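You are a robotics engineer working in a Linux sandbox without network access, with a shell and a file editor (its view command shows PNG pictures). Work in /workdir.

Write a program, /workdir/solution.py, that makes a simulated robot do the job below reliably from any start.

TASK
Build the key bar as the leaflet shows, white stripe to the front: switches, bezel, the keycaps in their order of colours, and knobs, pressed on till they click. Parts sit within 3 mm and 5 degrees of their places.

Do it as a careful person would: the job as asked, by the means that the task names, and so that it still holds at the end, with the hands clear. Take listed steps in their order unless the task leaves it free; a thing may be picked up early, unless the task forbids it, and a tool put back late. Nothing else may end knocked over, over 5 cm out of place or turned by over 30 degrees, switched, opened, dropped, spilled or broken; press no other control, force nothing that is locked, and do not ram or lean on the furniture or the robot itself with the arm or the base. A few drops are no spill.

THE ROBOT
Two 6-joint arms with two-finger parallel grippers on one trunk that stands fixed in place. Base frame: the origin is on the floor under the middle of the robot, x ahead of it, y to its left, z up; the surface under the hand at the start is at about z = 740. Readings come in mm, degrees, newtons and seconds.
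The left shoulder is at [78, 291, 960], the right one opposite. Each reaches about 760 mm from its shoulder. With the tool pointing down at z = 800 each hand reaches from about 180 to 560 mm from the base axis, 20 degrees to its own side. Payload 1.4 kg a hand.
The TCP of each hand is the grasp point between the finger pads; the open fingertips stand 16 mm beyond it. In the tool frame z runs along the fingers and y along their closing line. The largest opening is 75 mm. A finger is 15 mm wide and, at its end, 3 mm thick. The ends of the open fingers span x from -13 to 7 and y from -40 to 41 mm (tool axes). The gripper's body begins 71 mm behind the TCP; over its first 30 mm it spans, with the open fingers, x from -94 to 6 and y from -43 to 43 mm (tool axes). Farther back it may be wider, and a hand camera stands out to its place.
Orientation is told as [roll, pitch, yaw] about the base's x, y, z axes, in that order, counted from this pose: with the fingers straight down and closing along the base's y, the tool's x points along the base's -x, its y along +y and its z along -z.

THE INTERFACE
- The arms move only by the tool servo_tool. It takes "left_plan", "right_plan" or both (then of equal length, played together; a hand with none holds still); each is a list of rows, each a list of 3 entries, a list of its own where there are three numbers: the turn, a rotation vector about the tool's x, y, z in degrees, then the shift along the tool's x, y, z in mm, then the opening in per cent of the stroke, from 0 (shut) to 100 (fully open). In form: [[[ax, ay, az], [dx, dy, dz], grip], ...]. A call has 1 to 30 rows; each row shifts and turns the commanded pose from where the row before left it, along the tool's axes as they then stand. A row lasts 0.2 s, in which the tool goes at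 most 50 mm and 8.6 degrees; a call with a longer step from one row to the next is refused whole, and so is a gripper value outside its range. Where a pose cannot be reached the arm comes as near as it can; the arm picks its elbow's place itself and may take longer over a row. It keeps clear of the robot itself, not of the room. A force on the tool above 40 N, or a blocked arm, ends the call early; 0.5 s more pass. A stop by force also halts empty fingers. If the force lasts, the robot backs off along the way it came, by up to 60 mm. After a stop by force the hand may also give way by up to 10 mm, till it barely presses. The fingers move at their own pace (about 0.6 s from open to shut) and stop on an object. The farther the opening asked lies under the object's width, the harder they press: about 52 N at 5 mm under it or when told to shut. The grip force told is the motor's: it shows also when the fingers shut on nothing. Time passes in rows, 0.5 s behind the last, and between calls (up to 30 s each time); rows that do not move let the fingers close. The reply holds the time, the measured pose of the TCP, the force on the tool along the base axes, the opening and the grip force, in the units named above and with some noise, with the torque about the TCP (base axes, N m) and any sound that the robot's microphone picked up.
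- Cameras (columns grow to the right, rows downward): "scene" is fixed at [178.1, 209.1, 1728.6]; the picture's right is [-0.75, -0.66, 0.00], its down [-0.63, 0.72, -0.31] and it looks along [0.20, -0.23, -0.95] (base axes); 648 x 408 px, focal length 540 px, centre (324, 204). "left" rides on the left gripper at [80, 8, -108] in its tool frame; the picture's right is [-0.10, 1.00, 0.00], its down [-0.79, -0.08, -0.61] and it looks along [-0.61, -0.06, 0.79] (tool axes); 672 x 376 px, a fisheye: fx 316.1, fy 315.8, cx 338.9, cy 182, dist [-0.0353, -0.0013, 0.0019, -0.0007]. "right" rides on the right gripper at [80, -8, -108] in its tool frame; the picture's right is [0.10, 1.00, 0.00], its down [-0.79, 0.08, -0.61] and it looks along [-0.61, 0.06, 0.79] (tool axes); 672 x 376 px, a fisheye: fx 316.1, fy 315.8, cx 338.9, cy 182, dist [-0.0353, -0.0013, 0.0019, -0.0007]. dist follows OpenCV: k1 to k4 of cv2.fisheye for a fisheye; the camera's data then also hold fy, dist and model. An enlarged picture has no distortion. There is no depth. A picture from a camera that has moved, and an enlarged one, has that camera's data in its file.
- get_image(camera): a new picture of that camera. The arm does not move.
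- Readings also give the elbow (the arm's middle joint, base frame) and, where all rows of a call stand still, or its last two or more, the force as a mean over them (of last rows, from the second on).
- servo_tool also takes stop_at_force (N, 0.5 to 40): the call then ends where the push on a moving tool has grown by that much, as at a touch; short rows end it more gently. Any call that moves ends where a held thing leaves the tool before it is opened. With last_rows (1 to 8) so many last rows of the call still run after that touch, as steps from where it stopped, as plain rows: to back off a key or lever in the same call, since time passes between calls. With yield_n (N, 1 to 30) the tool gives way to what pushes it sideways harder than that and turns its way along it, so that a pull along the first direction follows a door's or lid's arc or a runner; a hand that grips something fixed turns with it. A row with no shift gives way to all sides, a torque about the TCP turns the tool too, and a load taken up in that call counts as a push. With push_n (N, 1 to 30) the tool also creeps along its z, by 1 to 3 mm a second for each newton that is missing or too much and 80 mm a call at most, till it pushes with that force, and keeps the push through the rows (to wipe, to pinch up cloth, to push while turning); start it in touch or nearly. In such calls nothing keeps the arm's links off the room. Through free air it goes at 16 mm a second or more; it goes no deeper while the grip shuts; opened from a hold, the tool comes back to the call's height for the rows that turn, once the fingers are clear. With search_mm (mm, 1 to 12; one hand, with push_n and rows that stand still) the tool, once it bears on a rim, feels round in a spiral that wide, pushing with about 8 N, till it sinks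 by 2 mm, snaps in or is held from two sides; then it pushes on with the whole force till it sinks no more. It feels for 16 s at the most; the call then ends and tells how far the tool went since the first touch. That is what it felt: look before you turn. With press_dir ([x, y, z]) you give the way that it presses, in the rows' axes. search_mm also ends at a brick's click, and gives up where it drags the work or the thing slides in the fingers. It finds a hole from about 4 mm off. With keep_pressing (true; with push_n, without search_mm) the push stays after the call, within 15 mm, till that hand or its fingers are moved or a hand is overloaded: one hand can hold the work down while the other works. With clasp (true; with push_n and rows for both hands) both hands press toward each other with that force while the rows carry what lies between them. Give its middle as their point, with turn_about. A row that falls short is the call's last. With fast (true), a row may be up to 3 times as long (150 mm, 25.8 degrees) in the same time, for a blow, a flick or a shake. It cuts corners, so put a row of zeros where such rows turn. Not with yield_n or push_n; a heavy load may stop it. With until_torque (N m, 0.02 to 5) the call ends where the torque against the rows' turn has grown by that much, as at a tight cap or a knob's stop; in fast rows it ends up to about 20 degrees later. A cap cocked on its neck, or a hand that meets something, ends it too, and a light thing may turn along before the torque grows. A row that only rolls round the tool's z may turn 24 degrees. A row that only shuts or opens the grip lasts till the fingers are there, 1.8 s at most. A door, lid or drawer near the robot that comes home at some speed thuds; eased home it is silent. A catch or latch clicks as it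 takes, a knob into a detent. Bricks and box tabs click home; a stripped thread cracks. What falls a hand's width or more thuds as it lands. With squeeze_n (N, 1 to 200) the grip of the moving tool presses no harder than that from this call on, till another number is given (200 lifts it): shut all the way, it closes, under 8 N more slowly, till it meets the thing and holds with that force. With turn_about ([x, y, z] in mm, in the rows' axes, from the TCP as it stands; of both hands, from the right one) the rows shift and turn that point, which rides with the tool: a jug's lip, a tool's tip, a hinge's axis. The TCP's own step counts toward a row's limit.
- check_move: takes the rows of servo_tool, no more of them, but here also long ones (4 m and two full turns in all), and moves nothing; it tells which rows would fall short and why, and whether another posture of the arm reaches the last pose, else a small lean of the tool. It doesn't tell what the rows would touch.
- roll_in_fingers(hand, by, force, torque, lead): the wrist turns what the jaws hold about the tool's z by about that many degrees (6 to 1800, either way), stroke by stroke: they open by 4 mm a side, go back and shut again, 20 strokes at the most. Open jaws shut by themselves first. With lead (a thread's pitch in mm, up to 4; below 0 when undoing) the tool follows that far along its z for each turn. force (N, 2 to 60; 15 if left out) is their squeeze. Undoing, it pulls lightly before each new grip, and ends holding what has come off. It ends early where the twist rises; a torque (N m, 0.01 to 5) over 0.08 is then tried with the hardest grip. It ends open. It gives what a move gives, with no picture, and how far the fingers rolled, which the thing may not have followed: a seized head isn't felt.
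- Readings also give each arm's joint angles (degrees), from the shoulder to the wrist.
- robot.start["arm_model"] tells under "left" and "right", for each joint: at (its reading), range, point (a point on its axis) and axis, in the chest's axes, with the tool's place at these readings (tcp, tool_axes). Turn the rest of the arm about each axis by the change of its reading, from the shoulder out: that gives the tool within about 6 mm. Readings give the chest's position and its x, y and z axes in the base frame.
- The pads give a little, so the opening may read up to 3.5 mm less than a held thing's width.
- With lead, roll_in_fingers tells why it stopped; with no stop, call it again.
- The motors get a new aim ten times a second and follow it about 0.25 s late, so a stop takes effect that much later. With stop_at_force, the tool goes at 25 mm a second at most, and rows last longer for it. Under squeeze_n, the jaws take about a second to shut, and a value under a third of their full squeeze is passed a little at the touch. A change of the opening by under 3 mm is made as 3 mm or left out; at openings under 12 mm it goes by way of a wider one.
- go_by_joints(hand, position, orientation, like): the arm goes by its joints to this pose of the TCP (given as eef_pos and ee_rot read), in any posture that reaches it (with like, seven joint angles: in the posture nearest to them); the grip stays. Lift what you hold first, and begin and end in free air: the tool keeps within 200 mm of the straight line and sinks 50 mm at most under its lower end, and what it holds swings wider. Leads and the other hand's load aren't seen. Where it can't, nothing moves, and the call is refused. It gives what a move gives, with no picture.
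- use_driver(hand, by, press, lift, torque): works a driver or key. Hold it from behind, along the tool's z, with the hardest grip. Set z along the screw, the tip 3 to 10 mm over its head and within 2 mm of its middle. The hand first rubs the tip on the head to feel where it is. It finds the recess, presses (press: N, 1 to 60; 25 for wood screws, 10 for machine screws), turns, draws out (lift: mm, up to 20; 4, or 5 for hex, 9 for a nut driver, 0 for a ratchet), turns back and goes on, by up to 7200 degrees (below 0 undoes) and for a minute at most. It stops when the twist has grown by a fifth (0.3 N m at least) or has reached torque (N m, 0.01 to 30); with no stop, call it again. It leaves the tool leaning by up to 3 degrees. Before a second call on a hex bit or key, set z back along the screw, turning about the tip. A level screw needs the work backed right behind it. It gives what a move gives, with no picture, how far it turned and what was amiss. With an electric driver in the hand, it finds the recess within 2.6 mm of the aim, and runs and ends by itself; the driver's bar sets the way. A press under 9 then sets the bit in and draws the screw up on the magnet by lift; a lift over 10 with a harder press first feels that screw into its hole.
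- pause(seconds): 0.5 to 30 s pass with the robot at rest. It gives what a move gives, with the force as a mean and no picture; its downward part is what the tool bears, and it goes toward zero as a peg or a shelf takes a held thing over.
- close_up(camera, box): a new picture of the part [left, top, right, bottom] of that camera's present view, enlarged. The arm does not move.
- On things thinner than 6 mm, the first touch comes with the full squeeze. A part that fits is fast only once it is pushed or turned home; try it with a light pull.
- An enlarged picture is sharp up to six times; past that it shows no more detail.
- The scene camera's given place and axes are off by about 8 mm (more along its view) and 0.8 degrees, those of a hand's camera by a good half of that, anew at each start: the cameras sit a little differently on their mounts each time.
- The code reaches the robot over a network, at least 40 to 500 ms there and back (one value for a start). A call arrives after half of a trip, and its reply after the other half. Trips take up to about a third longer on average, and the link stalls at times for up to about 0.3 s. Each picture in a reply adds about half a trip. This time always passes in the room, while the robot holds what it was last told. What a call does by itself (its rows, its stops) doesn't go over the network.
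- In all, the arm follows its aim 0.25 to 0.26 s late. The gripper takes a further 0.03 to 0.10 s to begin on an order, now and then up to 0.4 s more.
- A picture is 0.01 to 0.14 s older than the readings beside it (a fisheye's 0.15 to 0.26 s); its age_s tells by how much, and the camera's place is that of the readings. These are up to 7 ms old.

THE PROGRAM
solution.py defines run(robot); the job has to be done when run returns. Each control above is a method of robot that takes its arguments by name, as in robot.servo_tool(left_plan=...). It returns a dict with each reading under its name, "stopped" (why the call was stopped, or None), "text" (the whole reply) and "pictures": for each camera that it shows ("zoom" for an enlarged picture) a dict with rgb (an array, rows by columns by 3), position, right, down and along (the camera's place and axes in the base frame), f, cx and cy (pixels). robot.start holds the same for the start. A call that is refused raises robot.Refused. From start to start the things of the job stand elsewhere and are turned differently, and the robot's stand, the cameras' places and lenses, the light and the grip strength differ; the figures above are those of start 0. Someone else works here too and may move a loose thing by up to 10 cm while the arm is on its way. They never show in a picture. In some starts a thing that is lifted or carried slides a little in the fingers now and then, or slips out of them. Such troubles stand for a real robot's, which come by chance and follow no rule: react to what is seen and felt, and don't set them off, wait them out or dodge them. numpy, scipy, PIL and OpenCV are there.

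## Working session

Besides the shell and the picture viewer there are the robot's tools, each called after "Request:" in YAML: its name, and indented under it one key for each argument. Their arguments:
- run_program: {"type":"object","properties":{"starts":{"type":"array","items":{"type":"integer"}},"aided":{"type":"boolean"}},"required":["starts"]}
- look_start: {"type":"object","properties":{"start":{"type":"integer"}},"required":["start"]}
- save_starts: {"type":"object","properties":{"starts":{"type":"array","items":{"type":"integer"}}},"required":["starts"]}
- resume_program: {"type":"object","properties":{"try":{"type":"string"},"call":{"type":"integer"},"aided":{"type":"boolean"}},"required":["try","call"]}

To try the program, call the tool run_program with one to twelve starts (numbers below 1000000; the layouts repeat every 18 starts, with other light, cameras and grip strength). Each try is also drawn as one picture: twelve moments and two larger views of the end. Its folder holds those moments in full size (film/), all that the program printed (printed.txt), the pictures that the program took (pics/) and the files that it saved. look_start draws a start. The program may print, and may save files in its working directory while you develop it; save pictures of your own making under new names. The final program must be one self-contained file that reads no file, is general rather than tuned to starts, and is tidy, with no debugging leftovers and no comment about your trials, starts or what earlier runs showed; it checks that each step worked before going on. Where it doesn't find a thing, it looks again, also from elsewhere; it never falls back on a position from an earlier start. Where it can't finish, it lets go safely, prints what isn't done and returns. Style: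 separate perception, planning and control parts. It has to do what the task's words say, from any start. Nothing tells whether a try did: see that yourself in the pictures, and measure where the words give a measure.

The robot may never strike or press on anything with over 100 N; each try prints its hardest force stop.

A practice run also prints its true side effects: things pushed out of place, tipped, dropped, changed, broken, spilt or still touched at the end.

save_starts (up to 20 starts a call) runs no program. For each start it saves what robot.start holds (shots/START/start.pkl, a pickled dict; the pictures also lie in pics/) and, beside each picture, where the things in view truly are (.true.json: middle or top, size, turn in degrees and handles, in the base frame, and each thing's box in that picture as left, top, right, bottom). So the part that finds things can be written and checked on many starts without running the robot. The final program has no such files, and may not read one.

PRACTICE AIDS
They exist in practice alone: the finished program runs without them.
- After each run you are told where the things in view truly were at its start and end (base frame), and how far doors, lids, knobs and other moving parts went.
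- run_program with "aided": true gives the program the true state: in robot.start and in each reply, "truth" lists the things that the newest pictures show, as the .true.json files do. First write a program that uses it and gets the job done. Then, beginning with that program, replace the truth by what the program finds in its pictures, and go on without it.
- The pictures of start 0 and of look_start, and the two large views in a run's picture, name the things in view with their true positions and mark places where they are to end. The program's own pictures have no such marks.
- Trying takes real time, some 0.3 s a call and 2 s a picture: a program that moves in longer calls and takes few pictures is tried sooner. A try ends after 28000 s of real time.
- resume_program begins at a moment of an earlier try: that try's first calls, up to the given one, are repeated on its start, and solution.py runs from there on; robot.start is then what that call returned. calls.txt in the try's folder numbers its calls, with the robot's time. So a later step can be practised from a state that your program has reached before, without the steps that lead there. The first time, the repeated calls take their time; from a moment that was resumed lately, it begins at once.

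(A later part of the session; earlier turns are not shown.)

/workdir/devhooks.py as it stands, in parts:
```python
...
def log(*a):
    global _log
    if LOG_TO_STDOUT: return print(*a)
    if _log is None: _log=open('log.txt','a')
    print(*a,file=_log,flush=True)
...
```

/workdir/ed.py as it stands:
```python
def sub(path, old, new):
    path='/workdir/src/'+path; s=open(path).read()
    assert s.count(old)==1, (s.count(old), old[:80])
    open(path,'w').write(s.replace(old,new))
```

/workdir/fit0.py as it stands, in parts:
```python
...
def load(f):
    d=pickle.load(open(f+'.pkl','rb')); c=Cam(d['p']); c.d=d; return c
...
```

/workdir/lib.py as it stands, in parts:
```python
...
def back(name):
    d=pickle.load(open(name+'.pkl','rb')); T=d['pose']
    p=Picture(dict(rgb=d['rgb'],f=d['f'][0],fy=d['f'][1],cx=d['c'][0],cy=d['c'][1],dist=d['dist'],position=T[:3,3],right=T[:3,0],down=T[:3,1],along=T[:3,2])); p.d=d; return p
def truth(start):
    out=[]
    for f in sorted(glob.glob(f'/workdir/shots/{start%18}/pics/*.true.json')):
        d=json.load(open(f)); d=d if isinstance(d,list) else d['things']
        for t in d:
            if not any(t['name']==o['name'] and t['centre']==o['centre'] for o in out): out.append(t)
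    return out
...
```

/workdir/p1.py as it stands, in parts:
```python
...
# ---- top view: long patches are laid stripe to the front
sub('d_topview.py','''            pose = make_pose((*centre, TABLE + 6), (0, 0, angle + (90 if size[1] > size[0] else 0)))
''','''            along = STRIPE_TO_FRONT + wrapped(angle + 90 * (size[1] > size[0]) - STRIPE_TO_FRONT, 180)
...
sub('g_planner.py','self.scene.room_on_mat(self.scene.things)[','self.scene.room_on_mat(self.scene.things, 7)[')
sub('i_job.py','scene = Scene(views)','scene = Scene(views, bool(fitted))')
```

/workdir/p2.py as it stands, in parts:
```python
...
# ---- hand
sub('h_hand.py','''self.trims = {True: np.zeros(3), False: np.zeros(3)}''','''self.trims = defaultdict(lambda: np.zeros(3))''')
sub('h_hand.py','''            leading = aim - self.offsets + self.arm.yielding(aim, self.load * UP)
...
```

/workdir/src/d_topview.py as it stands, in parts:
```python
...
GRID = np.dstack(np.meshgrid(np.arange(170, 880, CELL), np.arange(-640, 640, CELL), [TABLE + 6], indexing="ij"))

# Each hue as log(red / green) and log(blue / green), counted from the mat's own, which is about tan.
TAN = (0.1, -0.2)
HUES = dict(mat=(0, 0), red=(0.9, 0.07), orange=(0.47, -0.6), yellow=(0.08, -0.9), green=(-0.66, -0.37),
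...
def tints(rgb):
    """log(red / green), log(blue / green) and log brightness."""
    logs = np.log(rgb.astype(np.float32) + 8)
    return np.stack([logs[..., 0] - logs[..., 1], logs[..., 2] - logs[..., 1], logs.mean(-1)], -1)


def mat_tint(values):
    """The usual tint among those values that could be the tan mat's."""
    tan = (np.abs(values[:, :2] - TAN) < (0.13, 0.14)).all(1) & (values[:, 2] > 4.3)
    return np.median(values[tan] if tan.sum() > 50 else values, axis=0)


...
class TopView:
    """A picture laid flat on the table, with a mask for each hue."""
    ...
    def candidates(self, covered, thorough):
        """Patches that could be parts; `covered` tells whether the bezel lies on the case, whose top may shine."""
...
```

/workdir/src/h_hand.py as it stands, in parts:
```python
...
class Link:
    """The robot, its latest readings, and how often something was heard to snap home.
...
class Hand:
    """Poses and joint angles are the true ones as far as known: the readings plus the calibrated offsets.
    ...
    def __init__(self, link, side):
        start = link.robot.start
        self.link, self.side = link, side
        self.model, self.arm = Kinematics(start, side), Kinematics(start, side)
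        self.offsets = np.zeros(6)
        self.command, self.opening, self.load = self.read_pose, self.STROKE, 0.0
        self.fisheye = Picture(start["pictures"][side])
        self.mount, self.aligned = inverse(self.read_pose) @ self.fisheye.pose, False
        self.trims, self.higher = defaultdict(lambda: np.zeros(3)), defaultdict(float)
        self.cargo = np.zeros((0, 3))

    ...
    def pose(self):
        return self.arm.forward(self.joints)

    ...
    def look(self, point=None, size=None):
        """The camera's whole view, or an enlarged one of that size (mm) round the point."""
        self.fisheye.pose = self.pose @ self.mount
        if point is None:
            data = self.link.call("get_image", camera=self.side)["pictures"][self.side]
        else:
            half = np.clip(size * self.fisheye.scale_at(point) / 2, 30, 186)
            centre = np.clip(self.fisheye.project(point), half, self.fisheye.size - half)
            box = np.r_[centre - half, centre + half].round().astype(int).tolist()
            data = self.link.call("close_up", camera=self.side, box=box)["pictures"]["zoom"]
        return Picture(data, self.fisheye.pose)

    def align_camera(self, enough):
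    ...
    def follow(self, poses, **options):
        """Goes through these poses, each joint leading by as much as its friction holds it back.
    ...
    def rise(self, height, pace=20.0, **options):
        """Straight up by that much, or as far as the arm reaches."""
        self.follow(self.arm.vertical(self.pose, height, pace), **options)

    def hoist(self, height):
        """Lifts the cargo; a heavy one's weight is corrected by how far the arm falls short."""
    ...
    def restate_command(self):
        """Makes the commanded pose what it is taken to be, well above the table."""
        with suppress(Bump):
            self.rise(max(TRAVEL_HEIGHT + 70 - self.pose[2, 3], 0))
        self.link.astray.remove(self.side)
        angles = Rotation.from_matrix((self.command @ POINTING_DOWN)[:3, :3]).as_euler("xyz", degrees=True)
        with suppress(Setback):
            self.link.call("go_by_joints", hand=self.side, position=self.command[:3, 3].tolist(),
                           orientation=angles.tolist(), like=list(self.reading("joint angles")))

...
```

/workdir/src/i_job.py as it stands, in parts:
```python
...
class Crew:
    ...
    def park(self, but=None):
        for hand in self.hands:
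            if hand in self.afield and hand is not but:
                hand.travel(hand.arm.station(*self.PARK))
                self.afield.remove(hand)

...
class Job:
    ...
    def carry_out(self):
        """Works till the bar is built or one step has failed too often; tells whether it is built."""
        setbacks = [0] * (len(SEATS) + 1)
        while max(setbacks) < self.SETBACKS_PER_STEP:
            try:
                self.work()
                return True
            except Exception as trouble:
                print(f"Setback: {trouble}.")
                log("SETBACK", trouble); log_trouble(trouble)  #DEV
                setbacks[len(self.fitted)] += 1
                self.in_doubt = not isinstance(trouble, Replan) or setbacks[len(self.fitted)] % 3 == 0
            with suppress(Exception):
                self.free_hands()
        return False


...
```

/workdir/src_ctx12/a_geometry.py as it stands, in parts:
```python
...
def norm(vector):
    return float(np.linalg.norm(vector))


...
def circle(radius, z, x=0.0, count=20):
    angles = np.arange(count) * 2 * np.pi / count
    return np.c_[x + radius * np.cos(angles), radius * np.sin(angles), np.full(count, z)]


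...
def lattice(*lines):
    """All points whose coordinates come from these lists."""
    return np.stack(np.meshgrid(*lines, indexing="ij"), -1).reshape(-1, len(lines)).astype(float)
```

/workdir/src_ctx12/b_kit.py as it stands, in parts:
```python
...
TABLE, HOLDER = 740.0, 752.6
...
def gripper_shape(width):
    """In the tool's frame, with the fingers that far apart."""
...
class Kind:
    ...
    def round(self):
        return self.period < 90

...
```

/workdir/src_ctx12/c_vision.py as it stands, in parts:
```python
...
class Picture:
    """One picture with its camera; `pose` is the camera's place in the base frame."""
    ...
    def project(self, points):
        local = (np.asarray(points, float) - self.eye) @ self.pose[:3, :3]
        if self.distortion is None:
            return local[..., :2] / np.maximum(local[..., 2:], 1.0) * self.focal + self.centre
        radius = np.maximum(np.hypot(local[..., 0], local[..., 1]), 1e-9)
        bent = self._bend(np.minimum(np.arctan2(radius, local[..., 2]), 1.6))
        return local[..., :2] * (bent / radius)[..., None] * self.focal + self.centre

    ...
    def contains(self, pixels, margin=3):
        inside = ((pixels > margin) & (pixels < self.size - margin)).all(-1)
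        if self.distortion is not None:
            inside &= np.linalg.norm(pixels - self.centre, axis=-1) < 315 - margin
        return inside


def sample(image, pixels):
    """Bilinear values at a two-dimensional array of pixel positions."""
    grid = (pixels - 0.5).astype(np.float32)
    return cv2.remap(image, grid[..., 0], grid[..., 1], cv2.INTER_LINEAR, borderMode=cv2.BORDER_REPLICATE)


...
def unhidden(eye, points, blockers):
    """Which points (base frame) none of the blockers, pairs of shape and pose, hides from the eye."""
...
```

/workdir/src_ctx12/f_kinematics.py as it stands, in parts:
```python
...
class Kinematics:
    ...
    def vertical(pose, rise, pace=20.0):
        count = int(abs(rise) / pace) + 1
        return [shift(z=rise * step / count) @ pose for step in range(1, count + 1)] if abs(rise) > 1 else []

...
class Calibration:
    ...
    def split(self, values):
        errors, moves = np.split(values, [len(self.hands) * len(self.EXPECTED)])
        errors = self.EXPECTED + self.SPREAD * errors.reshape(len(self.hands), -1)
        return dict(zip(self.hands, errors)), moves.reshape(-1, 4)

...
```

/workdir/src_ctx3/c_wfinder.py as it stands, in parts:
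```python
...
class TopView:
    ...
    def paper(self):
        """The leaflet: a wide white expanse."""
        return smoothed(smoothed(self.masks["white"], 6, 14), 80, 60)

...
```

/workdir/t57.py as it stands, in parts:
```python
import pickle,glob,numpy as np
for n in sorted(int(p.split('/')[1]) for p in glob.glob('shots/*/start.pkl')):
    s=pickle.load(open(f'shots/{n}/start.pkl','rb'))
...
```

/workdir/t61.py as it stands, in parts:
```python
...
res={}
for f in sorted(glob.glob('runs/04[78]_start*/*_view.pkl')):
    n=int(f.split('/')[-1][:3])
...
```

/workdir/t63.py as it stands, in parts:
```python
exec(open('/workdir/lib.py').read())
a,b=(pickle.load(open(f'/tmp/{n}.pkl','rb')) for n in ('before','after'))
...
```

View /workdir/view/a.png

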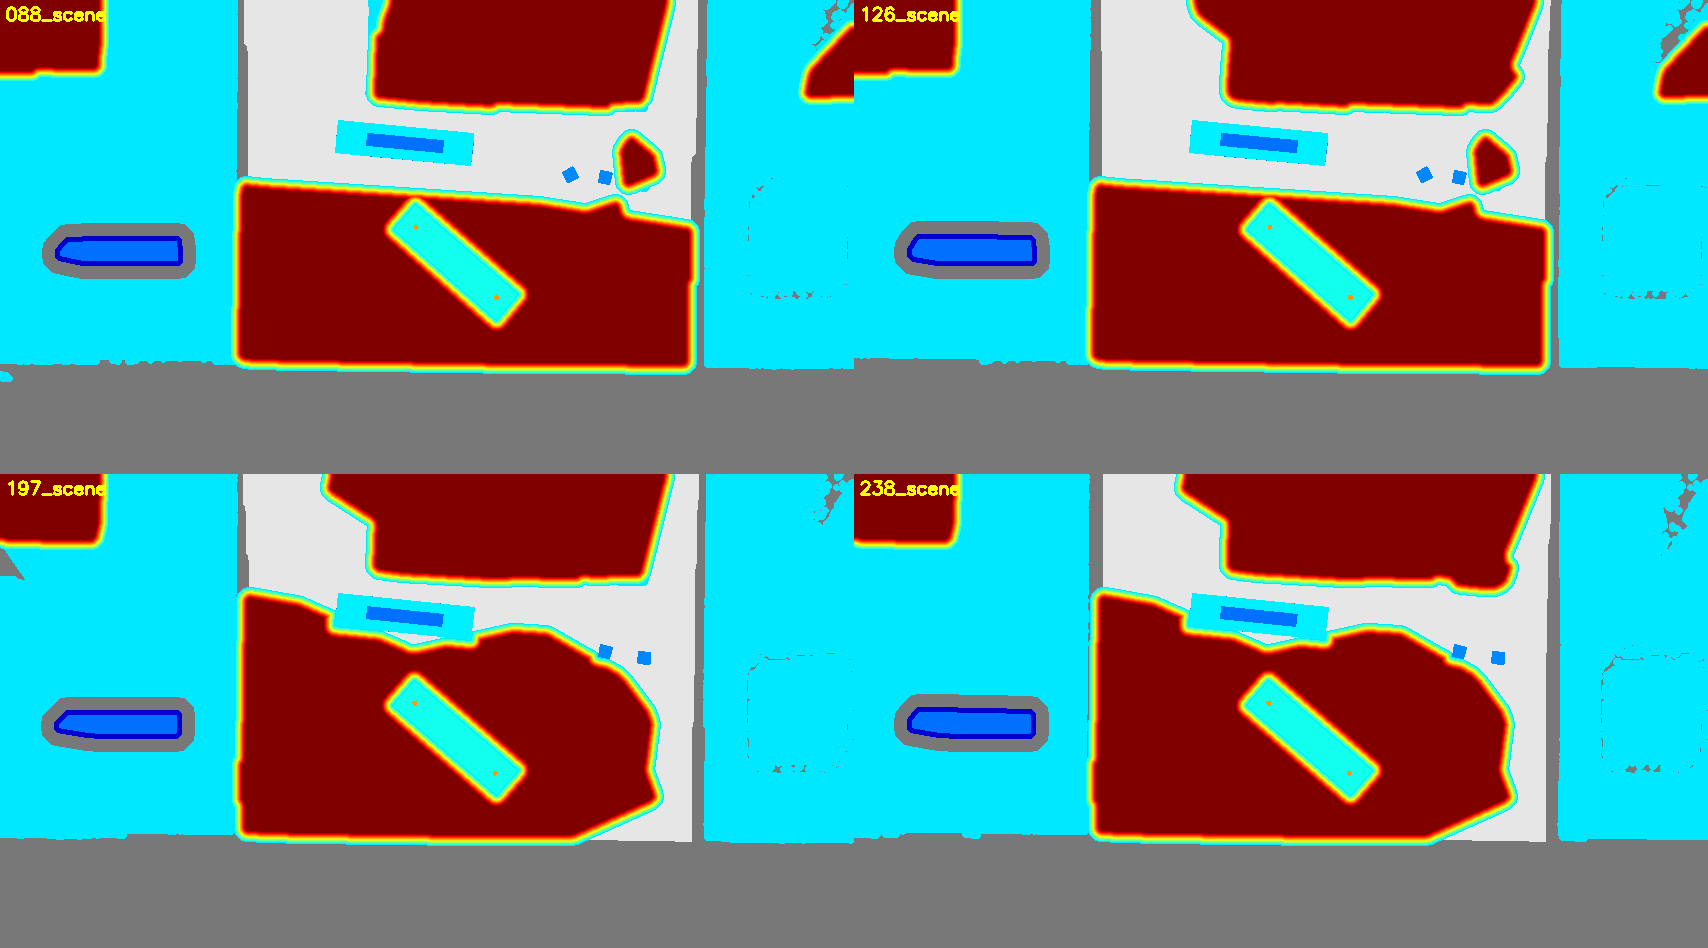

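```bash
cd /workdir && cat > t64.py <<'EOF'
exec(open('/workdir/lib.py').read())
out=[]
for f in sorted(glob.glob(sys.argv[1]+'/*_view.pkl'))[:12]:
    p=back(f[:-4]); d=p.d
    top=TopView(p,[(gripper_shape(d['width']),d['tool'])])
    values=tints(sample(p.rgb,p.project(GRID)))
    v=values[top.seen]; tan=(np.abs(v[:, :2] - TAN) < (0.13, 0.14)).all(1) & (v[:, 2] > 4.3)
    print(f[-12:-9],mat_tint(v),tan.mean().round(2),'paper',top.paper.sum())
    im=p.rgb[...,::-1].copy()
    for m,c in ((top.masks['white'],(0,255,0)),(top.paper,(0,0,255))):
        cs,_=cv2.findContours(m.astype(np.uint8),cv2.RETR_LIST,cv2.CHAIN_APPROX_NONE)
        for k in cs:
            if len(k)>60:
                for q in p.project(GRID[k[:,0,1],k[:,0,0]]): cv2.circle(im,(int(q[0]),int(q[1])),1,c,-1)
    cv2.putText(im,f[-12:-9],(3,25),0,0.9,(255,255,0),2); out.append(cv2.resize(im,None,fx=.75,fy=.75,interpolation=cv2.INTER_AREA))
cv2.imwrite('view/a.png',np.vstack([np.hstack(out[i:i+3]) for i in range(0,12,3)]))
EOF
python3 t64.py runs/051_start84
```

```text
001 [ 0.02 -0.19  4.53] 0.31 paper 80143
003 [ 0.01 -0.19  4.56] 0.33 paper 85391
004 [ 0.02 -0.19  4.69] 0.43 paper 6754
013 [ 0.02 -0.19  4.65] 0.27 paper 78435
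015 [-0.03 -0.13  4.93] 0.12 paper 16356
024 [ 0.   -0.18  4.83] 0.25 paper 12936
034 [ 0.08 -0.2   4.88] 0.66 paper 2556
042 [ 0.08 -0.2   4.98] 0.66 paper 0
055 [ 0.08 -0.2   5.04] 0.86 paper 14607
061 [ 0.08 -0.19  5.04] 0.76 paper 15179
070 [ 0.08 -0.19  5.14] 0.71 paper 10826
078 [ 0.08 -0.19  5.08] 0.74 paper 5795
```

View /workdir/view/a.png

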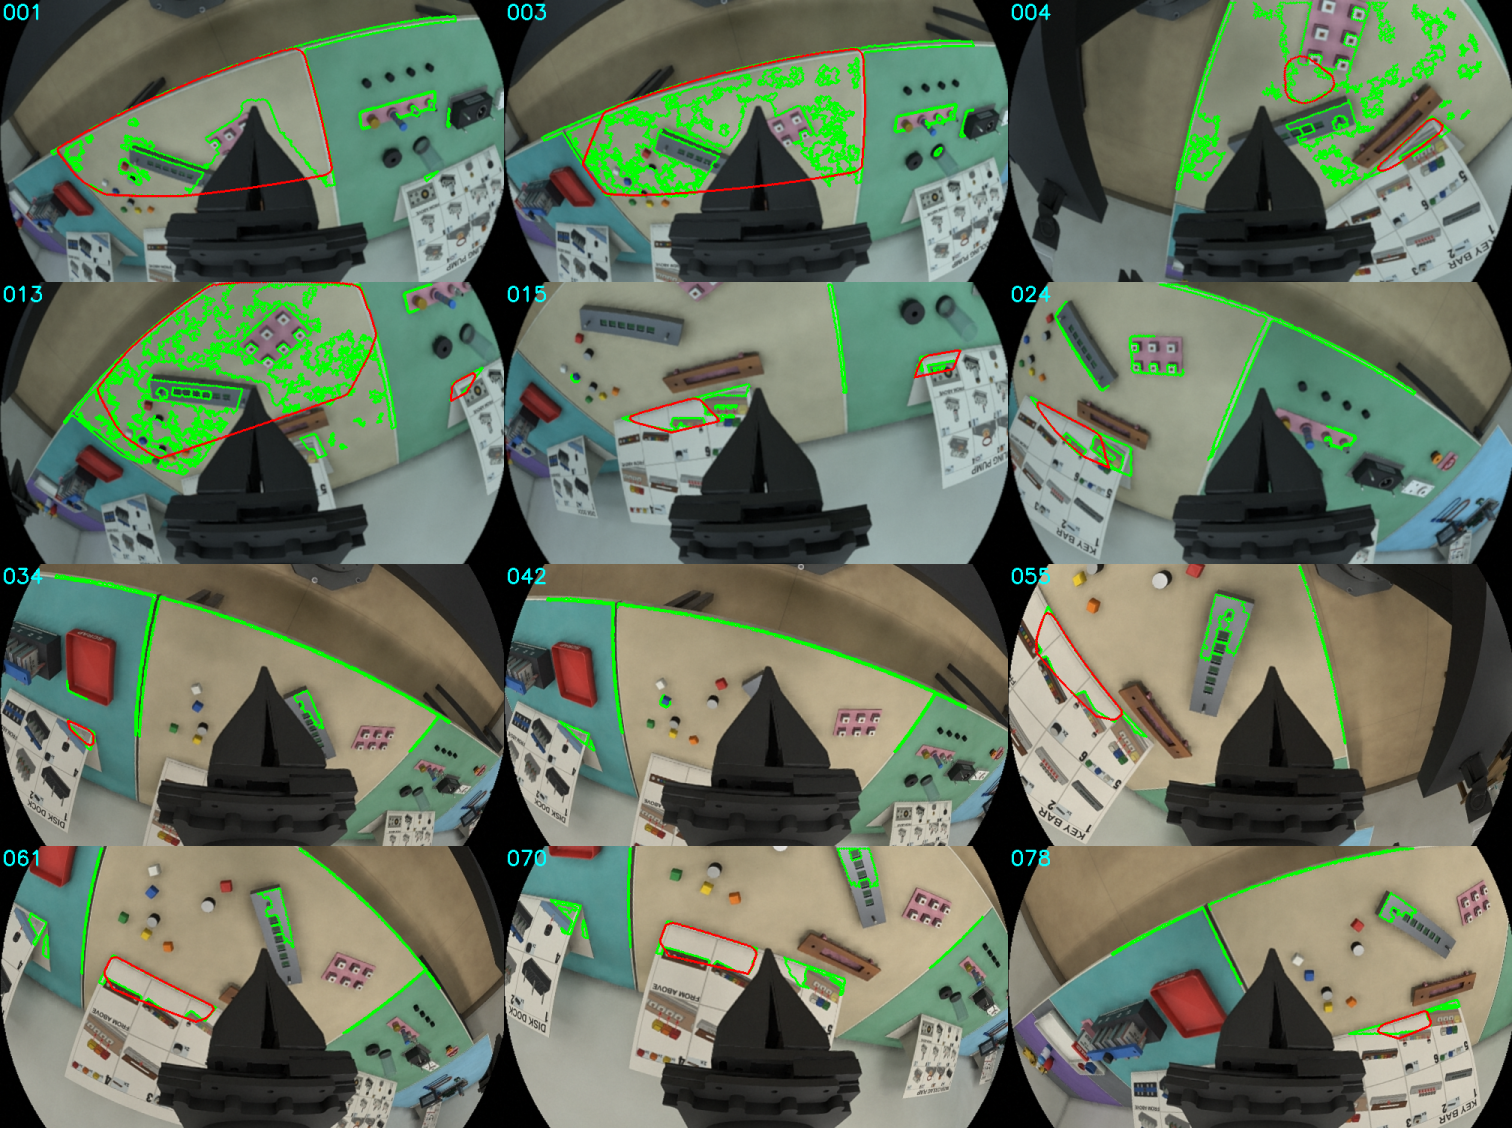

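```bash
cd /workdir && cat src/c_vision.py
```

```text
# ======================================================================================
# Perception: pictures, and fitting a shape's edges to them
# ======================================================================================

class Picture:
    """One picture with its camera; `pose` is the camera's place in the base frame."""

    def __init__(self, data, pose=None):
        self.rgb = data["rgb"]
        self.focal = np.array([data["f"], data.get("fy", data["f"])], float)
        self.centre = np.array([data["cx"], data["cy"]], float)
        self.distortion = data.get("dist")
        axes = from_axes([data["right"], data["down"], data["along"]])
        self.pose = make_pose(data["position"], axes) if pose is None else pose
        self.size = np.array(self.rgb.shape[1::-1])
        self._colours = {}

    @property
    def eye(self):
        return self.pose[:3, 3]

    def colours(self, blur=0.6):
        """The picture in Lab, smoothed and brought to a standard brightness."""
        blur = round(2 ** (round(2 * np.log2(max(blur, 0.6))) / 2), 2)
        if blur not in self._colours:
            gain = np.clip(190 / np.percentile(self.rgb[::4, ::4].max(2), 85), 0.9, 1.8)
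            scaled = np.minimum(self.rgb * np.float32(gain / 255), 1)
            self._colours[blur] = cv2.GaussianBlur(cv2.cvtColor(scaled, cv2.COLOR_RGB2Lab), (0, 0), blur)
        return self._colours[blur]

    def _bend(self, angle):
        k = self.distortion
        return angle * (1 + k[0] * angle ** 2 + k[1] * angle ** 4 + k[2] * angle ** 6 + k[3] * angle ** 8)

    def project(self, points):
        local = (np.asarray(points, float) - self.eye) @ self.pose[:3, :3]
        if self.distortion is None:
            return local[..., :2] / np.maximum(local[..., 2:], 1.0) * self.focal + self.centre
        radius = np.maximum(np.hypot(local[..., 0], local[..., 1]), 1e-9)
        bent = self._bend(np.minimum(np.arctan2(radius, local[..., 2]), 1.6))
        return local[..., :2] * (bent / radius)[..., None] * self.focal + self.centre

    def scale_at(self, point):
        """Pixels per millimetre at that point."""
        offset = np.asarray(point) - self.eye
        depth = offset @ self.pose[:3, 2] if self.distortion is None else norm(offset)
        return self.focal[0] / max(depth, 30.0)

    def contains(self, pixels, margin=3):
        inside = ((pixels > margin) & (pixels < self.size - margin)).all(-1)
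        if self.distortion is not None:
            inside &= np.linalg.norm(pixels - self.centre, axis=-1) < 315 - margin
        return inside


def sample(image, pixels):
    """Bilinear values at a two-dimensional array of pixel positions."""
    grid = (pixels - 0.5).astype(np.float32)
    return cv2.remap(image, grid[..., 0], grid[..., 1], cv2.INTER_LINEAR, borderMode=cv2.BORDER_REPLICATE)


def hidden_by(planes, eye, points, margin):
    """Which points a convex solid, grown by the margin, hides from the eye."""
    start = planes[:, :3] @ eye + planes[:, 3] - margin
    rate = (points - eye) @ planes[:, :3].T
    cross = -start / np.where(np.abs(rate) < 1e-9, 1e-9, rate)
    enter = np.where(rate < 0, cross, -np.inf).max(1)
    leave = np.where(rate >= 0, cross, np.inf).min(1)
    return (enter < leave) & (enter < 1) & (leave > 0)


def unhidden(eye, points, blockers):
    """Which points (base frame) none of the blockers, pairs of shape and pose, hides from the eye."""
    free = np.ones(len(points), bool)
    for shape, pose in blockers:
        back = inverse(pose)
        for _, planes in shape.solids:
            free &= ~hidden_by(planes, carry(back, eye), carry(back, points), 0.4)
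    return free


@dataclass
class EdgePoints:
    points: np.ndarray
    tangents: np.ndarray
    cues: np.ndarray

    def __len__(self):
        return len(self.points)

    def in_picture(self, picture, pose):
        """Pixel positions and outward normals."""
        pixels = picture.project(carry(pose, self.points))
        along = picture.project(carry(pose, self.points + 0.01 * self.tangents)) - pixels
        along /= np.linalg.norm(along, axis=1, keepdims=True) + 1e-12
        return pixels, np.c_[-along[:, 1], along[:, 0]]


def visible_edges(picture, shape, pose, blockers=(), most=700):
    """Evenly spaced points on those edges of the shape that the picture should show."""
    eye = carry(inverse(pose), picture.eye)
    starts, ends, cues = shape.edges_seen_from(eye)
    first, last = picture.project(carry(pose, starts)), picture.project(carry(pose, ends))
    marks = np.r_[0, np.cumsum(np.minimum(np.linalg.norm(last - first, axis=1), 900))]
    spacing = max(1.5, marks[-1] / most)
    spots = np.arange(spacing / 2, marks[-1], spacing)
    index = np.searchsorted(marks, spots) - 1
    spans = (ends - starts)[index]
    points = starts[index] + spans * ((spots - marks[index]) / np.diff(marks)[index])[:, None]
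    placed = carry(pose, points)
    keep = picture.contains(picture.project(placed)) & unhidden(picture.eye, placed, blockers)
    for _, planes in shape.solids:
        keep &= ~hidden_by(planes, eye, points, -0.25)
    tangents = spans / np.linalg.norm(spans, axis=1, keepdims=True)
    return EdgePoints(points[keep], tangents[keep], cues[index][keep])


def response(change, cues):
    """How strongly a change of colour agrees with the cue; a cue of zero takes any change."""
    return np.where(cues.any(-1), (change * cues).sum(-1), 0.7 * np.linalg.norm(change, axis=-1))


def find_edges(picture, pixels, normals, cues, reach):
    """The offset along each normal to the best edge within reach (pixels), and its strength."""
    step = max(0.5, reach / 10)
    image = picture.colours(step)
    offsets = np.arange(-np.ceil(reach / step) - 3, np.ceil(reach / step) + 4) * step
    line = pixels[:, None] + offsets[None, :, None] * normals[:, None]
    aside = np.c_[normals[:, 1], -normals[:, 0]][:, None] * 2 * step
    profile = (sample(image, line - aside) + sample(image, line) + sample(image, line + aside)) / 3
    strength = response(profile[:, 4:] - profile[:, :-4], cues[:, None])
    before, here, after = strength[:, :-2], strength[:, 1:-1], strength[:, 2:]
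    offsets = offsets[3:-3]
    merit = np.sqrt(np.maximum(here, 0)) * np.exp(-0.5 * (offsets / reach) ** 2)
    merit *= (here >= before) & (here >= after)
    best = (np.arange(len(pixels)), merit.argmax(1))
    curve = np.minimum(before[best] - 2 * here[best] + after[best], -1e-6)
    fine = np.clip(0.5 * (before[best] - after[best]) / curve, -0.5, 0.5)
    return offsets[best[1]] + fine * step, np.where(merit[best] > 0, here[best], 0)


@dataclass
class Fit:
    """A fitted pose, the share of the expected edges that were found, their length in mm,
    and the information matrix of a step in the base axes."""
    pose: np.ndarray
    support: float = 0.0
    length: float = 0.0
    information: np.ndarray = None

    @property
    def merit(self):
        """The length found, less a share of the length missed."""
        return self.length * (1.3 - 0.3 / max(self.support, 0.01))


def better(fit, rival, margin):
    """The rival if its merit is higher by that factor, else the fit."""
    return rival if rival.merit > max(fit.merit * margin, fit.merit) else fit


def prior_of(shifts, turns, axes=np.eye(3)):
    """The information matrix of a guess that may be this far off along and about the axes."""
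    both = np.kron(np.eye(2), axes[:3, :3])
    return both @ np.diag(1 / np.r_[shifts, turns] ** 2) @ both.T


WEAKEST_EDGE = 1.5


def fit_shape(picture, shape, guess, prior, blockers=(), reach=2.0, start=None):
    """Moves the shape till its edges lie on the picture's, which are first sought within reach (mm)."""
    pose = guess if start is None else start
    scale = picture.scale_at(pose[:3, 3])
    ranges = [max(reach * scale, 3.0)]
    while ranges[-1] > 3.0:
        ranges.append(max(ranges[-1] * 0.6, 3.0))
    for pixels_off in ranges + [3.0]:
        edges = visible_edges(picture, shape, pose, blockers)
        if len(edges) < 12:
            return Fit(pose)
        pixels, normals = edges.in_picture(picture, pose)
        offsets, strength = find_edges(picture, pixels, normals, edges.cues, pixels_off)
        found = pixels + offsets[:, None] * normals
        trust = np.clip(strength / WEAKEST_EDGE - 1, 0, 1) * 12 / len(edges) / (pixels_off / 10) ** 2
        for width in (0.6, 0.4, 0.25, 0.2):
            points = carry(pose, edges.points)
            errors = ((picture.project(points + 0.01 * np.eye(4, 3)[:, None]) - found) * normals).sum(2)
            error, gradient = errors[3], (errors[:3] - errors[3]).T / 0.01
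            slopes = np.c_[gradient, np.radians(np.cross(points - pose[:3, 3], gradient))].T
            weighted = slopes * (trust / (1 + (error / (width * pixels_off)) ** 2))
            information = weighted @ slopes.T + prior
            pose = moved(pose, -np.linalg.solve(information, weighted @ error + prior @ outer_step(guess, pose)))
    agrees = (np.abs(error) < max(1.0, 0.2 * scale)) & (strength > WEAKEST_EDGE)
    gaps = np.linalg.norm(np.diff(edges.points, axis=0), axis=1)
    return Fit(pose, float(agrees.mean()), float(agrees.sum() * np.median(gaps)), information)


def promising_starts(picture, shape, guesses, blockers, radius, count):
    """The best few pairs of a guess and a level shift of it, and the step between the shifts tried."""
    scale = picture.scale_at(guesses[0][:3, 3])
    step = max(radius / 7, 1.5 / scale)
    line = np.arange(-np.round(radius / step), np.round(radius / step) + 1) * step
    shifts = lattice(line, line, [0])
    image = picture.colours(0.5 * step * scale)
    ranked = []
    for guess in guesses:
        edges = visible_edges(picture, shape, guess, blockers, most=220)
        if len(edges) < 8:
            continue
        across = edges.in_picture(picture, guess)[1] * max(0.7 * step * scale, 1.0)
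        pixels = picture.project(carry(guess, edges.points)[None] + shifts[:, None])
        change = sample(image, pixels + across) - sample(image, pixels - across)
        strength = np.maximum(response(change, edges.cues[None]), 0.25 * np.linalg.norm(change, axis=-1))
        scores = (np.tanh(strength / 8) * picture.contains(pixels)).mean(1)
        ranked += [(scores[i], guess, shift(*shifts[i]) @ guess) for i in np.argsort(-scores)[:25]]
    chosen = []
    for _, guess, start in sorted(ranked, key=lambda entry: -entry[0]):
        steps = [outer_step(start, other) for _, other in chosen]
        if all(norm(apart[:3]) > 2.5 * step or norm(apart[3:]) > 16 for apart in steps):
            chosen.append((guess, start))
        if len(chosen) == count:
            break
    return chosen, step


def search_shape(picture, shape, guesses, prior, blockers=(), radius=8.0, count=3):
    """Fits the shape from the most promising poses round the guesses and keeps the best fit."""
    starts, step = promising_starts(picture, shape, guesses, blockers, radius, count)
    fits = [fit_shape(picture, shape, guess, prior, blockers, max(1.0, 1.5 * step), start) for guess, start in starts]
    return max(fits, key=lambda fit: fit.merit, default=Fit(guesses[0]))


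def swivelled(pose, angles):
    """The pose turned about the vertical by each of the angles."""
    return [moved(pose, np.array([0, 0, 0, 0, 0, angle])) for angle in angles]
```

Request:
save_starts:
  starts: [1000,1001,1002,1003,1004,1005,1006,1007,1008,1009,1010,1011,1012,1013,1014,1015,1016,1017,1018,1019]

```text
shots/1000: start.pkl, pics/000_scene.true.json, pics/000_right.true.json, pics/000_left.true.json
shots/1001: start.pkl, pics/000_scene.true.json, pics/000_right.true.json, pics/000_left.true.json
shots/1002: start.pkl, pics/000_scene.true.json, pics/000_right.true.json, pics/000_left.true.json
shots/1003: start.pkl, pics/000_scene.true.json, pics/000_right.true.json, pics/000_left.true.json
shots/1004: start.pkl, pics/000_scene.true.json, pics/000_right.true.json, pics/000_left.true.json
shots/1005: start.pkl, pics/000_scene.true.json, pics/000_right.true.json, pics/000_left.true.json
shots/1006: start.pkl, pics/000_scene.true.json, pics/000_right.true.json, pics/000_left.true.json
shots/1007: start.pkl, pics/000_scene.true.json, pics/000_right.true.json, pics/000_left.true.json
shots/1008: start.pkl, pics/000_scene.true.json, pics/000_right.true.json, pics/000_left.true.json
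shots/1009: start.pkl, pics/000_scene.true.json, pics/000_right.true.json, pics/000_left.true.json
shots/1010: start.pkl, pics/000_scene.true.json, pics/000_right.true.json, pics/000_left.true.json
shots/1011: start.pkl, pics/000_scene.true.json, pics/000_right.true.json, pics/000_left.true.json
shots/1012: start.pkl, pics/000_scene.true.json, pics/000_right.true.json, pics/000_left.true.json
shots/1013: start.pkl, pics/000_scene.true.json, pics/000_right.true.json, pics/000_left.true.json
shots/1014: start.pkl, pics/000_scene.true.json, pics/000_right.true.json, pics/000_left.true.json
shots/1015: start.pkl, pics/000_scene.true.json, pics/000_right.true.json, pics/000_left.true.json
shots/1016: start.pkl, pics/000_scene.true.json, pics/000_right.true.json, pics/000_left.true.json
shots/1017: start.pkl, pics/000_scene.true.json, pics/000_right.true.json, pics/000_left.true.json
shots/1018: start.pkl, pics/000_scene.true.json, pics/000_right.true.json, pics/000_left.true.json
shots/1019: start.pkl, pics/000_scene.true.json, pics/000_right.true.json, pics/000_left.true.json
```

Request:
save_starts:
  starts: [1020,1021,1022,1023,1024,1025,1026,1027,1028,1029,1030,1031,1032,1033,1034,1035,1036,1037,1038,84]

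```text
shots/1020: start.pkl, pics/000_scene.true.json, pics/000_right.true.json, pics/000_left.true.json
shots/1021: start.pkl, pics/000_scene.true.json, pics/000_right.true.json, pics/000_left.true.json
shots/1022: start.pkl, pics/000_scene.true.json, pics/000_right.true.json, pics/000_left.true.json
shots/1023: start.pkl, pics/000_scene.true.json, pics/000_right.true.json, pics/000_left.true.json
shots/1024: start.pkl, pics/000_scene.true.json, pics/000_right.true.json, pics/000_left.true.json
shots/1025: start.pkl, pics/000_scene.true.json, pics/000_right.true.json, pics/000_left.true.json
shots/1026: start.pkl, pics/000_scene.true.json, pics/000_right.true.json, pics/000_left.true.json
shots/1027: start.pkl, pics/000_scene.true.json, pics/000_right.true.json, pics/000_left.true.json
shots/1028: start.pkl, pics/000_scene.true.json, pics/000_right.true.json, pics/000_left.true.json
shots/1029: start.pkl, pics/000_scene.true.json, pics/000_right.true.json, pics/000_left.true.json
shots/1030: start.pkl, pics/000_scene.true.json, pics/000_right.true.json, pics/000_left.true.json
shots/1031: start.pkl, pics/000_scene.true.json, pics/000_right.true.json, pics/000_left.true.json
shots/1032: start.pkl, pics/000_scene.true.json, pics/000_right.true.json, pics/000_left.true.json
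shots/1033: start.pkl, pics/000_scene.true.json, pics/000_right.true.json, pics/000_left.true.json
shots/1034: start.pkl, pics/000_scene.true.json, pics/000_right.true.json, pics/000_left.true.json
shots/1035: start.pkl, pics/000_scene.true.json, pics/000_right.true.json, pics/000_left.true.json
shots/1036: start.pkl, pics/000_scene.true.json, pics/000_right.true.json, pics/000_left.true.json
shots/1037: start.pkl, pics/000_scene.true.json, pics/000_right.true.json, pics/000_left.true.json
shots/1038: start.pkl, pics/000_scene.true.json, pics/000_right.true.json, pics/000_left.true.json
shots/84: start.pkl, pics/000_scene.true.json, pics/000_right.true.json, pics/000_left.true.json
```

```bash
cd /workdir && cat > t65.py <<'EOF'
exec(open('/workdir/lib.py').read())
rows=[]; ims=[]
core=lattice(np.arange(350,620,4.),np.arange(-200,201,4.),[TABLE])
for d in sorted(glob.glob('shots/*/start.pkl'),key=lambda f:int(f.split('/')[1])):
    st=pickle.load(open(d,'rb'))
    class R: start=st
    for side in ('left','right'):
        h=Hand(Link(R),side); p=h.fisheye
        px=p.project(core); ok=p.contains(px)&unhidden(p.eye,core,h.blockers)
        rgb=sample(p.rgb,px[None])[0][ok]; v=tints(rgb)
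        m=np.median(v,0); inl=(np.abs(v-m)<(0.04,0.04,0.3)).all(1)
        rows.append((int(d.split('/')[1]),side[0],*m,inl.mean(),ok.mean())); ims.append((m,p.rgb,d.split('/')[1]+side[0]))
a=np.array([r[2:] for r in rows]); print(len(a),'mean',a.mean(0),'sd',a.std(0),'min',a.min(0),'max',a.max(0), 'corr',np.corrcoef(a[:,0],a[:,1])[0,1])
for r in rows:
    if abs(r[2]-0.1)>0.09 or abs(r[3]+0.2)>0.09 or r[5]<0.5: print(r[:2],np.array(r[2:]))
ims.sort(key=lambda x:x[0][0]-x[0][1]); sel=ims[:3]+ims[-3:]+sorted(ims,key=lambda x:x[0][2])[:2]+sorted(ims,key=lambda x:x[0][2])[-1:]
out=[]
for m,im,n in sel:
    im=cv2.resize(im[...,::-1],None,fx=.7,fy=.7,interpolation=cv2.INTER_AREA); cv2.putText(im,n+str(m.round(2)),(3,20),0,0.6,(255,255,0),2); out.append(im)
cv2.imwrite('view/a.png',np.vstack([np.hstack(out[i:i+3]) for i in (0,3,6)]))
EOF
python3 t65.py; grep -n "cue\|CUE\|LIGHT\|DARK" src/b_kit.py | head -40
```

```text
124 mean [ 0.07 -0.17  5.01  0.77  0.86] sd [0.03 0.04 0.13 0.08 0.05] min [-0.03 -0.25  4.76  0.59  0.72] max [ 0.18 -0.06  5.38  0.94  0.94] corr -0.6575587148528973
(5, 'l') [ 0.04 -0.09  5.07  0.7   0.91]
(5, 'r') [ 0.06 -0.1   5.13  0.87  0.84]
(84, 'l') [-0.03 -0.12  4.95  0.72  0.9 ]
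(1005, 'l') [ 0.02 -0.06  4.93  0.8   0.82]
(1008, 'l') [ 0.05 -0.1   4.96  0.72  0.77]
(1008, 'r') [ 0.03 -0.1   4.89  0.79  0.81]
(1038, 'l') [ 0.03 -0.1   5.11  0.71  0.9 ]
(1038, 'r') [ 0.05 -0.09  4.87  0.66  0.91]
12:CAP_CUES = dict(red=(0.1, -1, -0.4), orange=(0, -0.7, -0.7), yellow=(-0.1, 0, -1),
17:    """Edges to look for, each with a cue (the change of Lab colour from inside to outside),
23:    def add_line(self, points, cue, closed=True, facing=None):
27:        self.lines.append((starts, ends, unit(cue), facing))
30:    def add_body(self, vertices, cue=None, solid=True):
31:        """A convex body; with a cue, its outline against the background is looked for."""
33:        if cue is not None:
34:            self.outlined.append((vertices, unit(cue)))
41:        self.lines += [(carry(pose, starts), carry(pose, ends), cue, None if facing is None else axes @ facing)
42:                       for starts, ends, cue, facing in other.lines]
43:        self.outlined += [(carry(pose, vertices), cue) for vertices, cue in other.outlined]
47:    def uncued(self):
49:        shape, cue = Shape(), unit(ANY_CHANGE)
50:        shape.lines = [(starts, ends, cue, facing) for starts, ends, _, facing in self.lines]
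51:        shape.outlined, shape.solids = [(vertices, cue) for vertices, _ in self.outlined], self.solids
63:        edges = [(starts, ends, cue) for starts, ends, cue, facing in self.lines
65:        for vertices, cue in self.outlined:
71:            edges.append((outline, np.roll(outline, -1, 0), cue))
73:                np.vstack([np.tile(cue, (len(starts), 1)) for starts, _, cue in edges]))
88:def bezel_shape(cue, top):
91:    shape = Shape().add_body([rectangle(BAR_LENGTH, BAR_WIDTH, z) for z in faces], cue, solid=False)
112:def cap_shape(cue):
115:    return Shape().add_body([rounded_square(*level) for level in levels], cue)
219:CAPS = {colour: Kind(f"{colour} keycap", cap_shape(cue), 90, [Hold(0, QUARTERS, 18, (2.5, 8))], (95, 180),
221:        for colour, cue in CAP_CUES.items()}
```

View /workdir/view/a.png

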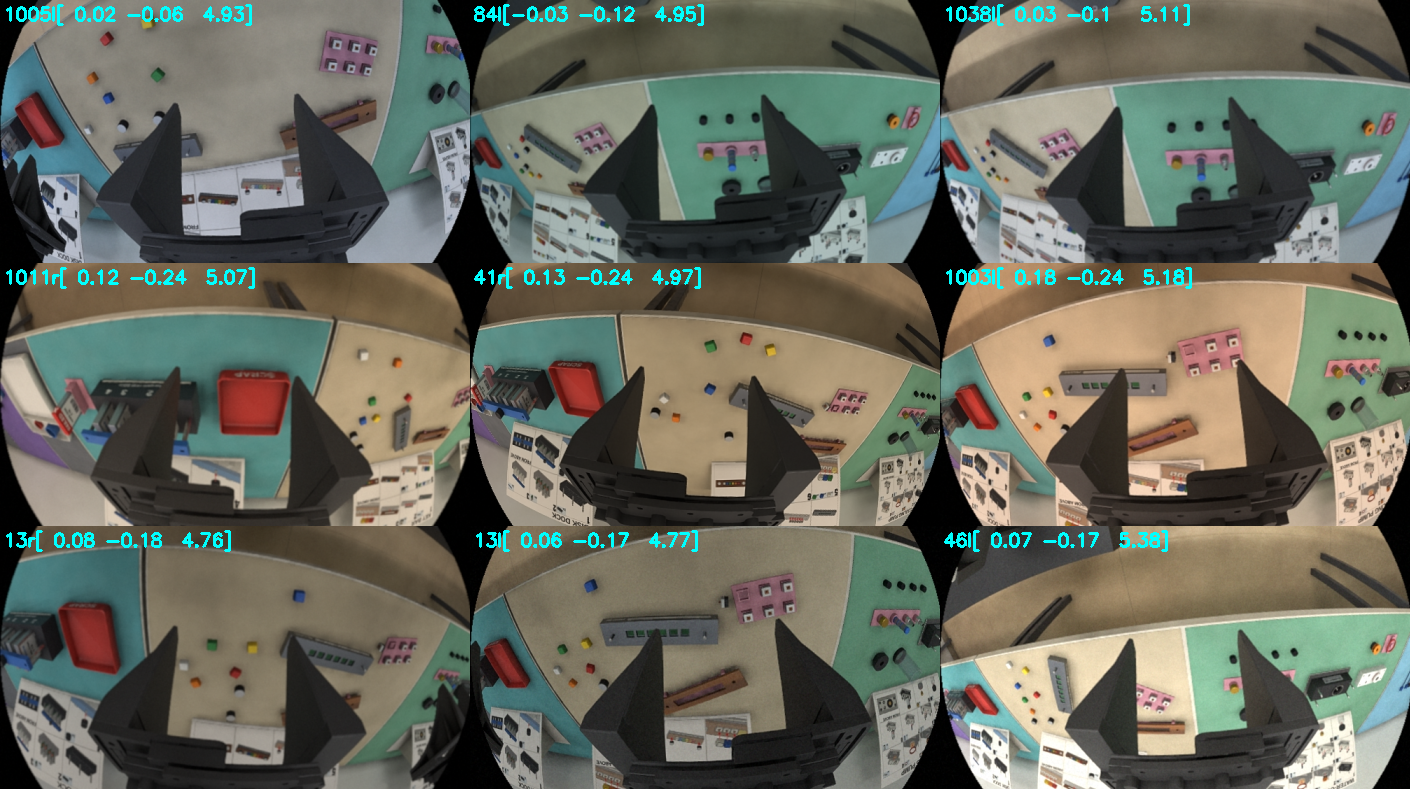

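```bash
cd /workdir && cat > t61.py <<'EOF'
exec(open('/workdir/lib.py').read())
import glob
from multiprocessing import Pool
def one(run):
    res={}; gains={}
    for k,f in enumerate(sorted(glob.glob(run+'/*_view.pkl'))[:12]):
        p=back(f[:-4]); d=p.d; side=k//6; bl=[(gripper_shape(d['width']),d['tool'])]
        if 'white_balance' in globals():
            if side not in gains: gains[side]=white_balance(p,bl)
            p.rgb=np.clip(p.rgb*gains[side]+0.5,0,255).astype(np.uint8)
        top=TopView(p,bl); v=tints(sample(p.rgb,p.project(GRID)))
        ref=(v-top.tints)[0,0]
        res[f]=(np.packbits(top.paper),[(c.kinds[0].name,c.pose[:2,3].round()) for c in top.candidates(False,False)],[],ref)
    return res
if __name__=='__main__':
    res={}
    with Pool(2) as pool:
        for r in pool.map(one,sorted(glob.glob('runs/04[78]_start*')+glob.glob('runs/051_start*'))): res.update(r)
    pickle.dump(res,open(sys.argv[1],'wb')); print(len(res))
EOF
sed -i 's/^if __name__==.__main__.:/import multiprocessing; multiprocessing.set_start_method("fork",force=True)\nif 1:/' t61.py
time OMP_NUM_THREADS=1 OPENBLAS_NUM_THREADS=1 python3 t61.py /tmp/before.pkl
cat > /tmp/e.py <<'EOF'
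from ed import sub
sub('d_topview.py','''# Each hue as log(red / green) and log(blue / green), counted from the mat's own, which is about tan.
TAN = (0.1, -0.2)''','''# Each hue as log(red / green) and log(blue / green), counted from the mat's own, which is tan.
TAN = np.array([0.07, -0.17])''')
sub('d_topview.py','''def mat_tint(values):
    """The usual tint among those values that could be the tan mat's."""
    tan = (np.abs(values[:, :2] - TAN) < (0.13, 0.14)).all(1) & (values[:, 2] > 4.3)
''','''def white_balance(picture, blockers):
    """Gains for red, green and blue that make the mat, which covers most of the table's middle, look tan."""
    middle = lattice(np.arange(350, 620, 4), np.arange(-200, 201, 4), [TABLE])
    pixels = picture.project(middle)
    shown = picture.contains(pixels) & unhidden(picture.eye, middle, blockers)
    red, blue = TAN - np.median(tints(sample(picture.rgb, pixels[None]))[0, shown, :2], axis=0)
    return np.exp(np.array([red, 0, blue]) - (red + blue) / 3)


def mat_tint(values):
    """The usual tint among those values that could be the mat's."""
    tan = (np.abs(values[:, :2] - TAN) < 0.07).all(1) & (values[:, 2] > 4.3)
''')
sub('h_hand.py','''        self.trims, self.higher''','''        self.gains = white_balance(self.fisheye, self.blockers)
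        self.trims, self.higher''')
sub('h_hand.py','''        return Picture(data, self.fisheye.pose)
''','''        balanced = np.minimum(data["rgb"] * self.gains, 255).round().astype(np.uint8)
        return Picture({**data, "rgb": balanced}, self.fisheye.pose)
''')
sub('h_hand.py','''        """Straight up by that much, or as far as the arm reaches."""
        self.follow(self.arm.vertical(self.pose, height, pace), **options)
''','''        """Straight up by that much, or as far as the arm reaches."""
        if poses := self.arm.vertical(self.pose, height, pace):
            self.follow(poses, **options)
''')
sub('i_job.py','''    with suppress(Setback):
        job.crew.park()''','''    with suppress(Exception):
        job.crew.park()''')
EOF
PYTHONPATH=. python3 /tmp/e.py;  time OMP_NUM_THREADS=1 OPENBLAS_NUM_THREADS=1 python3 t61.py /tmp/after.pkl
cat > t62.py <<'EOF'
exec(open('/workdir/lib.py').read())
a,b=(pickle.load(open(f'/tmp/{n}.pkl','rb')) for n in ('before','after'))
tot={}
def real(f,n,c):
    s=int(f.split('start')[1].split('/')[0]); key={'switch':('switch','knob','white'),'case':('case',),'bezel':('bezel',)}.get(n,(n,))
    return any(any(k in t['name'] for k in key) and np.linalg.norm(np.array(t['centre'][:2])-c)<45 for t in truth(s))
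for f in a:
    pa,pb=(np.unpackbits(x[f][0]).sum()*2.25 for x in (a,b)); s=''
    for x,y,sign in ((a,b,'-'),(b,a,'+')):
        for n,c in x[f][1]:
            r=real(f,n,c); tot[sign,'all',r]=tot.get((sign,'all',r),0)+1
            if not any(n==m and np.linalg.norm(c-e)<8 for m,e in y[f][1]):
                tot[sign,n[:4],r]=tot.get((sign,n[:4],r),0)+1
    if abs(pa-pb)>0.4*max(pa,pb)+3000: print(f[5:-9],int(pa),int(pb),a[f][3],b[f][3])
for k in sorted(tot,key=lambda k:(k[1],k[2],k[0])): print(k,tot[k])
d=np.array([b[f][3][2]-a[f][3][2] for f in a]); print('dbright',np.percentile(d,[1,10,50,90,99]))
r=np.array([b[f][3] for f in a]); print(r.min(0),r.max(0))
EOF
python3 t62.py
```

```text
408
408
051_start84/001 180321 0 [ 0.02 -0.19  4.53] [ 0.07 -0.17  4.92]
051_start84/003 192129 0 [ 0.01 -0.19  4.56] [ 0.07 -0.17  4.97]
051_start84/004 15196 0 [ 0.02 -0.19  4.69] [ 0.07 -0.17  4.97]
051_start84/013 176478 5838 [ 0.02 -0.19  4.65] [ 0.07 -0.17  4.93]
051_start84/034 5751 0 [ 0.08 -0.2   4.88] [ 0.07 -0.17  4.99]
('+', 'all', False) 208
('-', 'all', False) 227
('+', 'all', True) 3196
('-', 'all', True) 3193
('+', 'blue', False) 1
('+', 'blue', True) 3
('+', 'case', False) 2
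('-', 'case', False) 3
('+', 'case', True) 2
('-', 'case', True) 1
('-', 'gree', False) 1
('+', 'oran', True) 1
('+', 'red ', True) 3
('+', 'swit', False) 29
('-', 'swit', False) 49
('+', 'swit', True) 16
('-', 'swit', True) 20
('+', 'yell', True) 1
dbright [-0.02 -0.01  0.01  0.03  0.17]
[ 0.06 -0.19  4.51] [ 0.08 -0.16  5.38]
real	1m48.631s
user	3m4.362s
sys	0m9.188s

real	1m31.638s
user	2m35.571s
sys	0m8.721s
```

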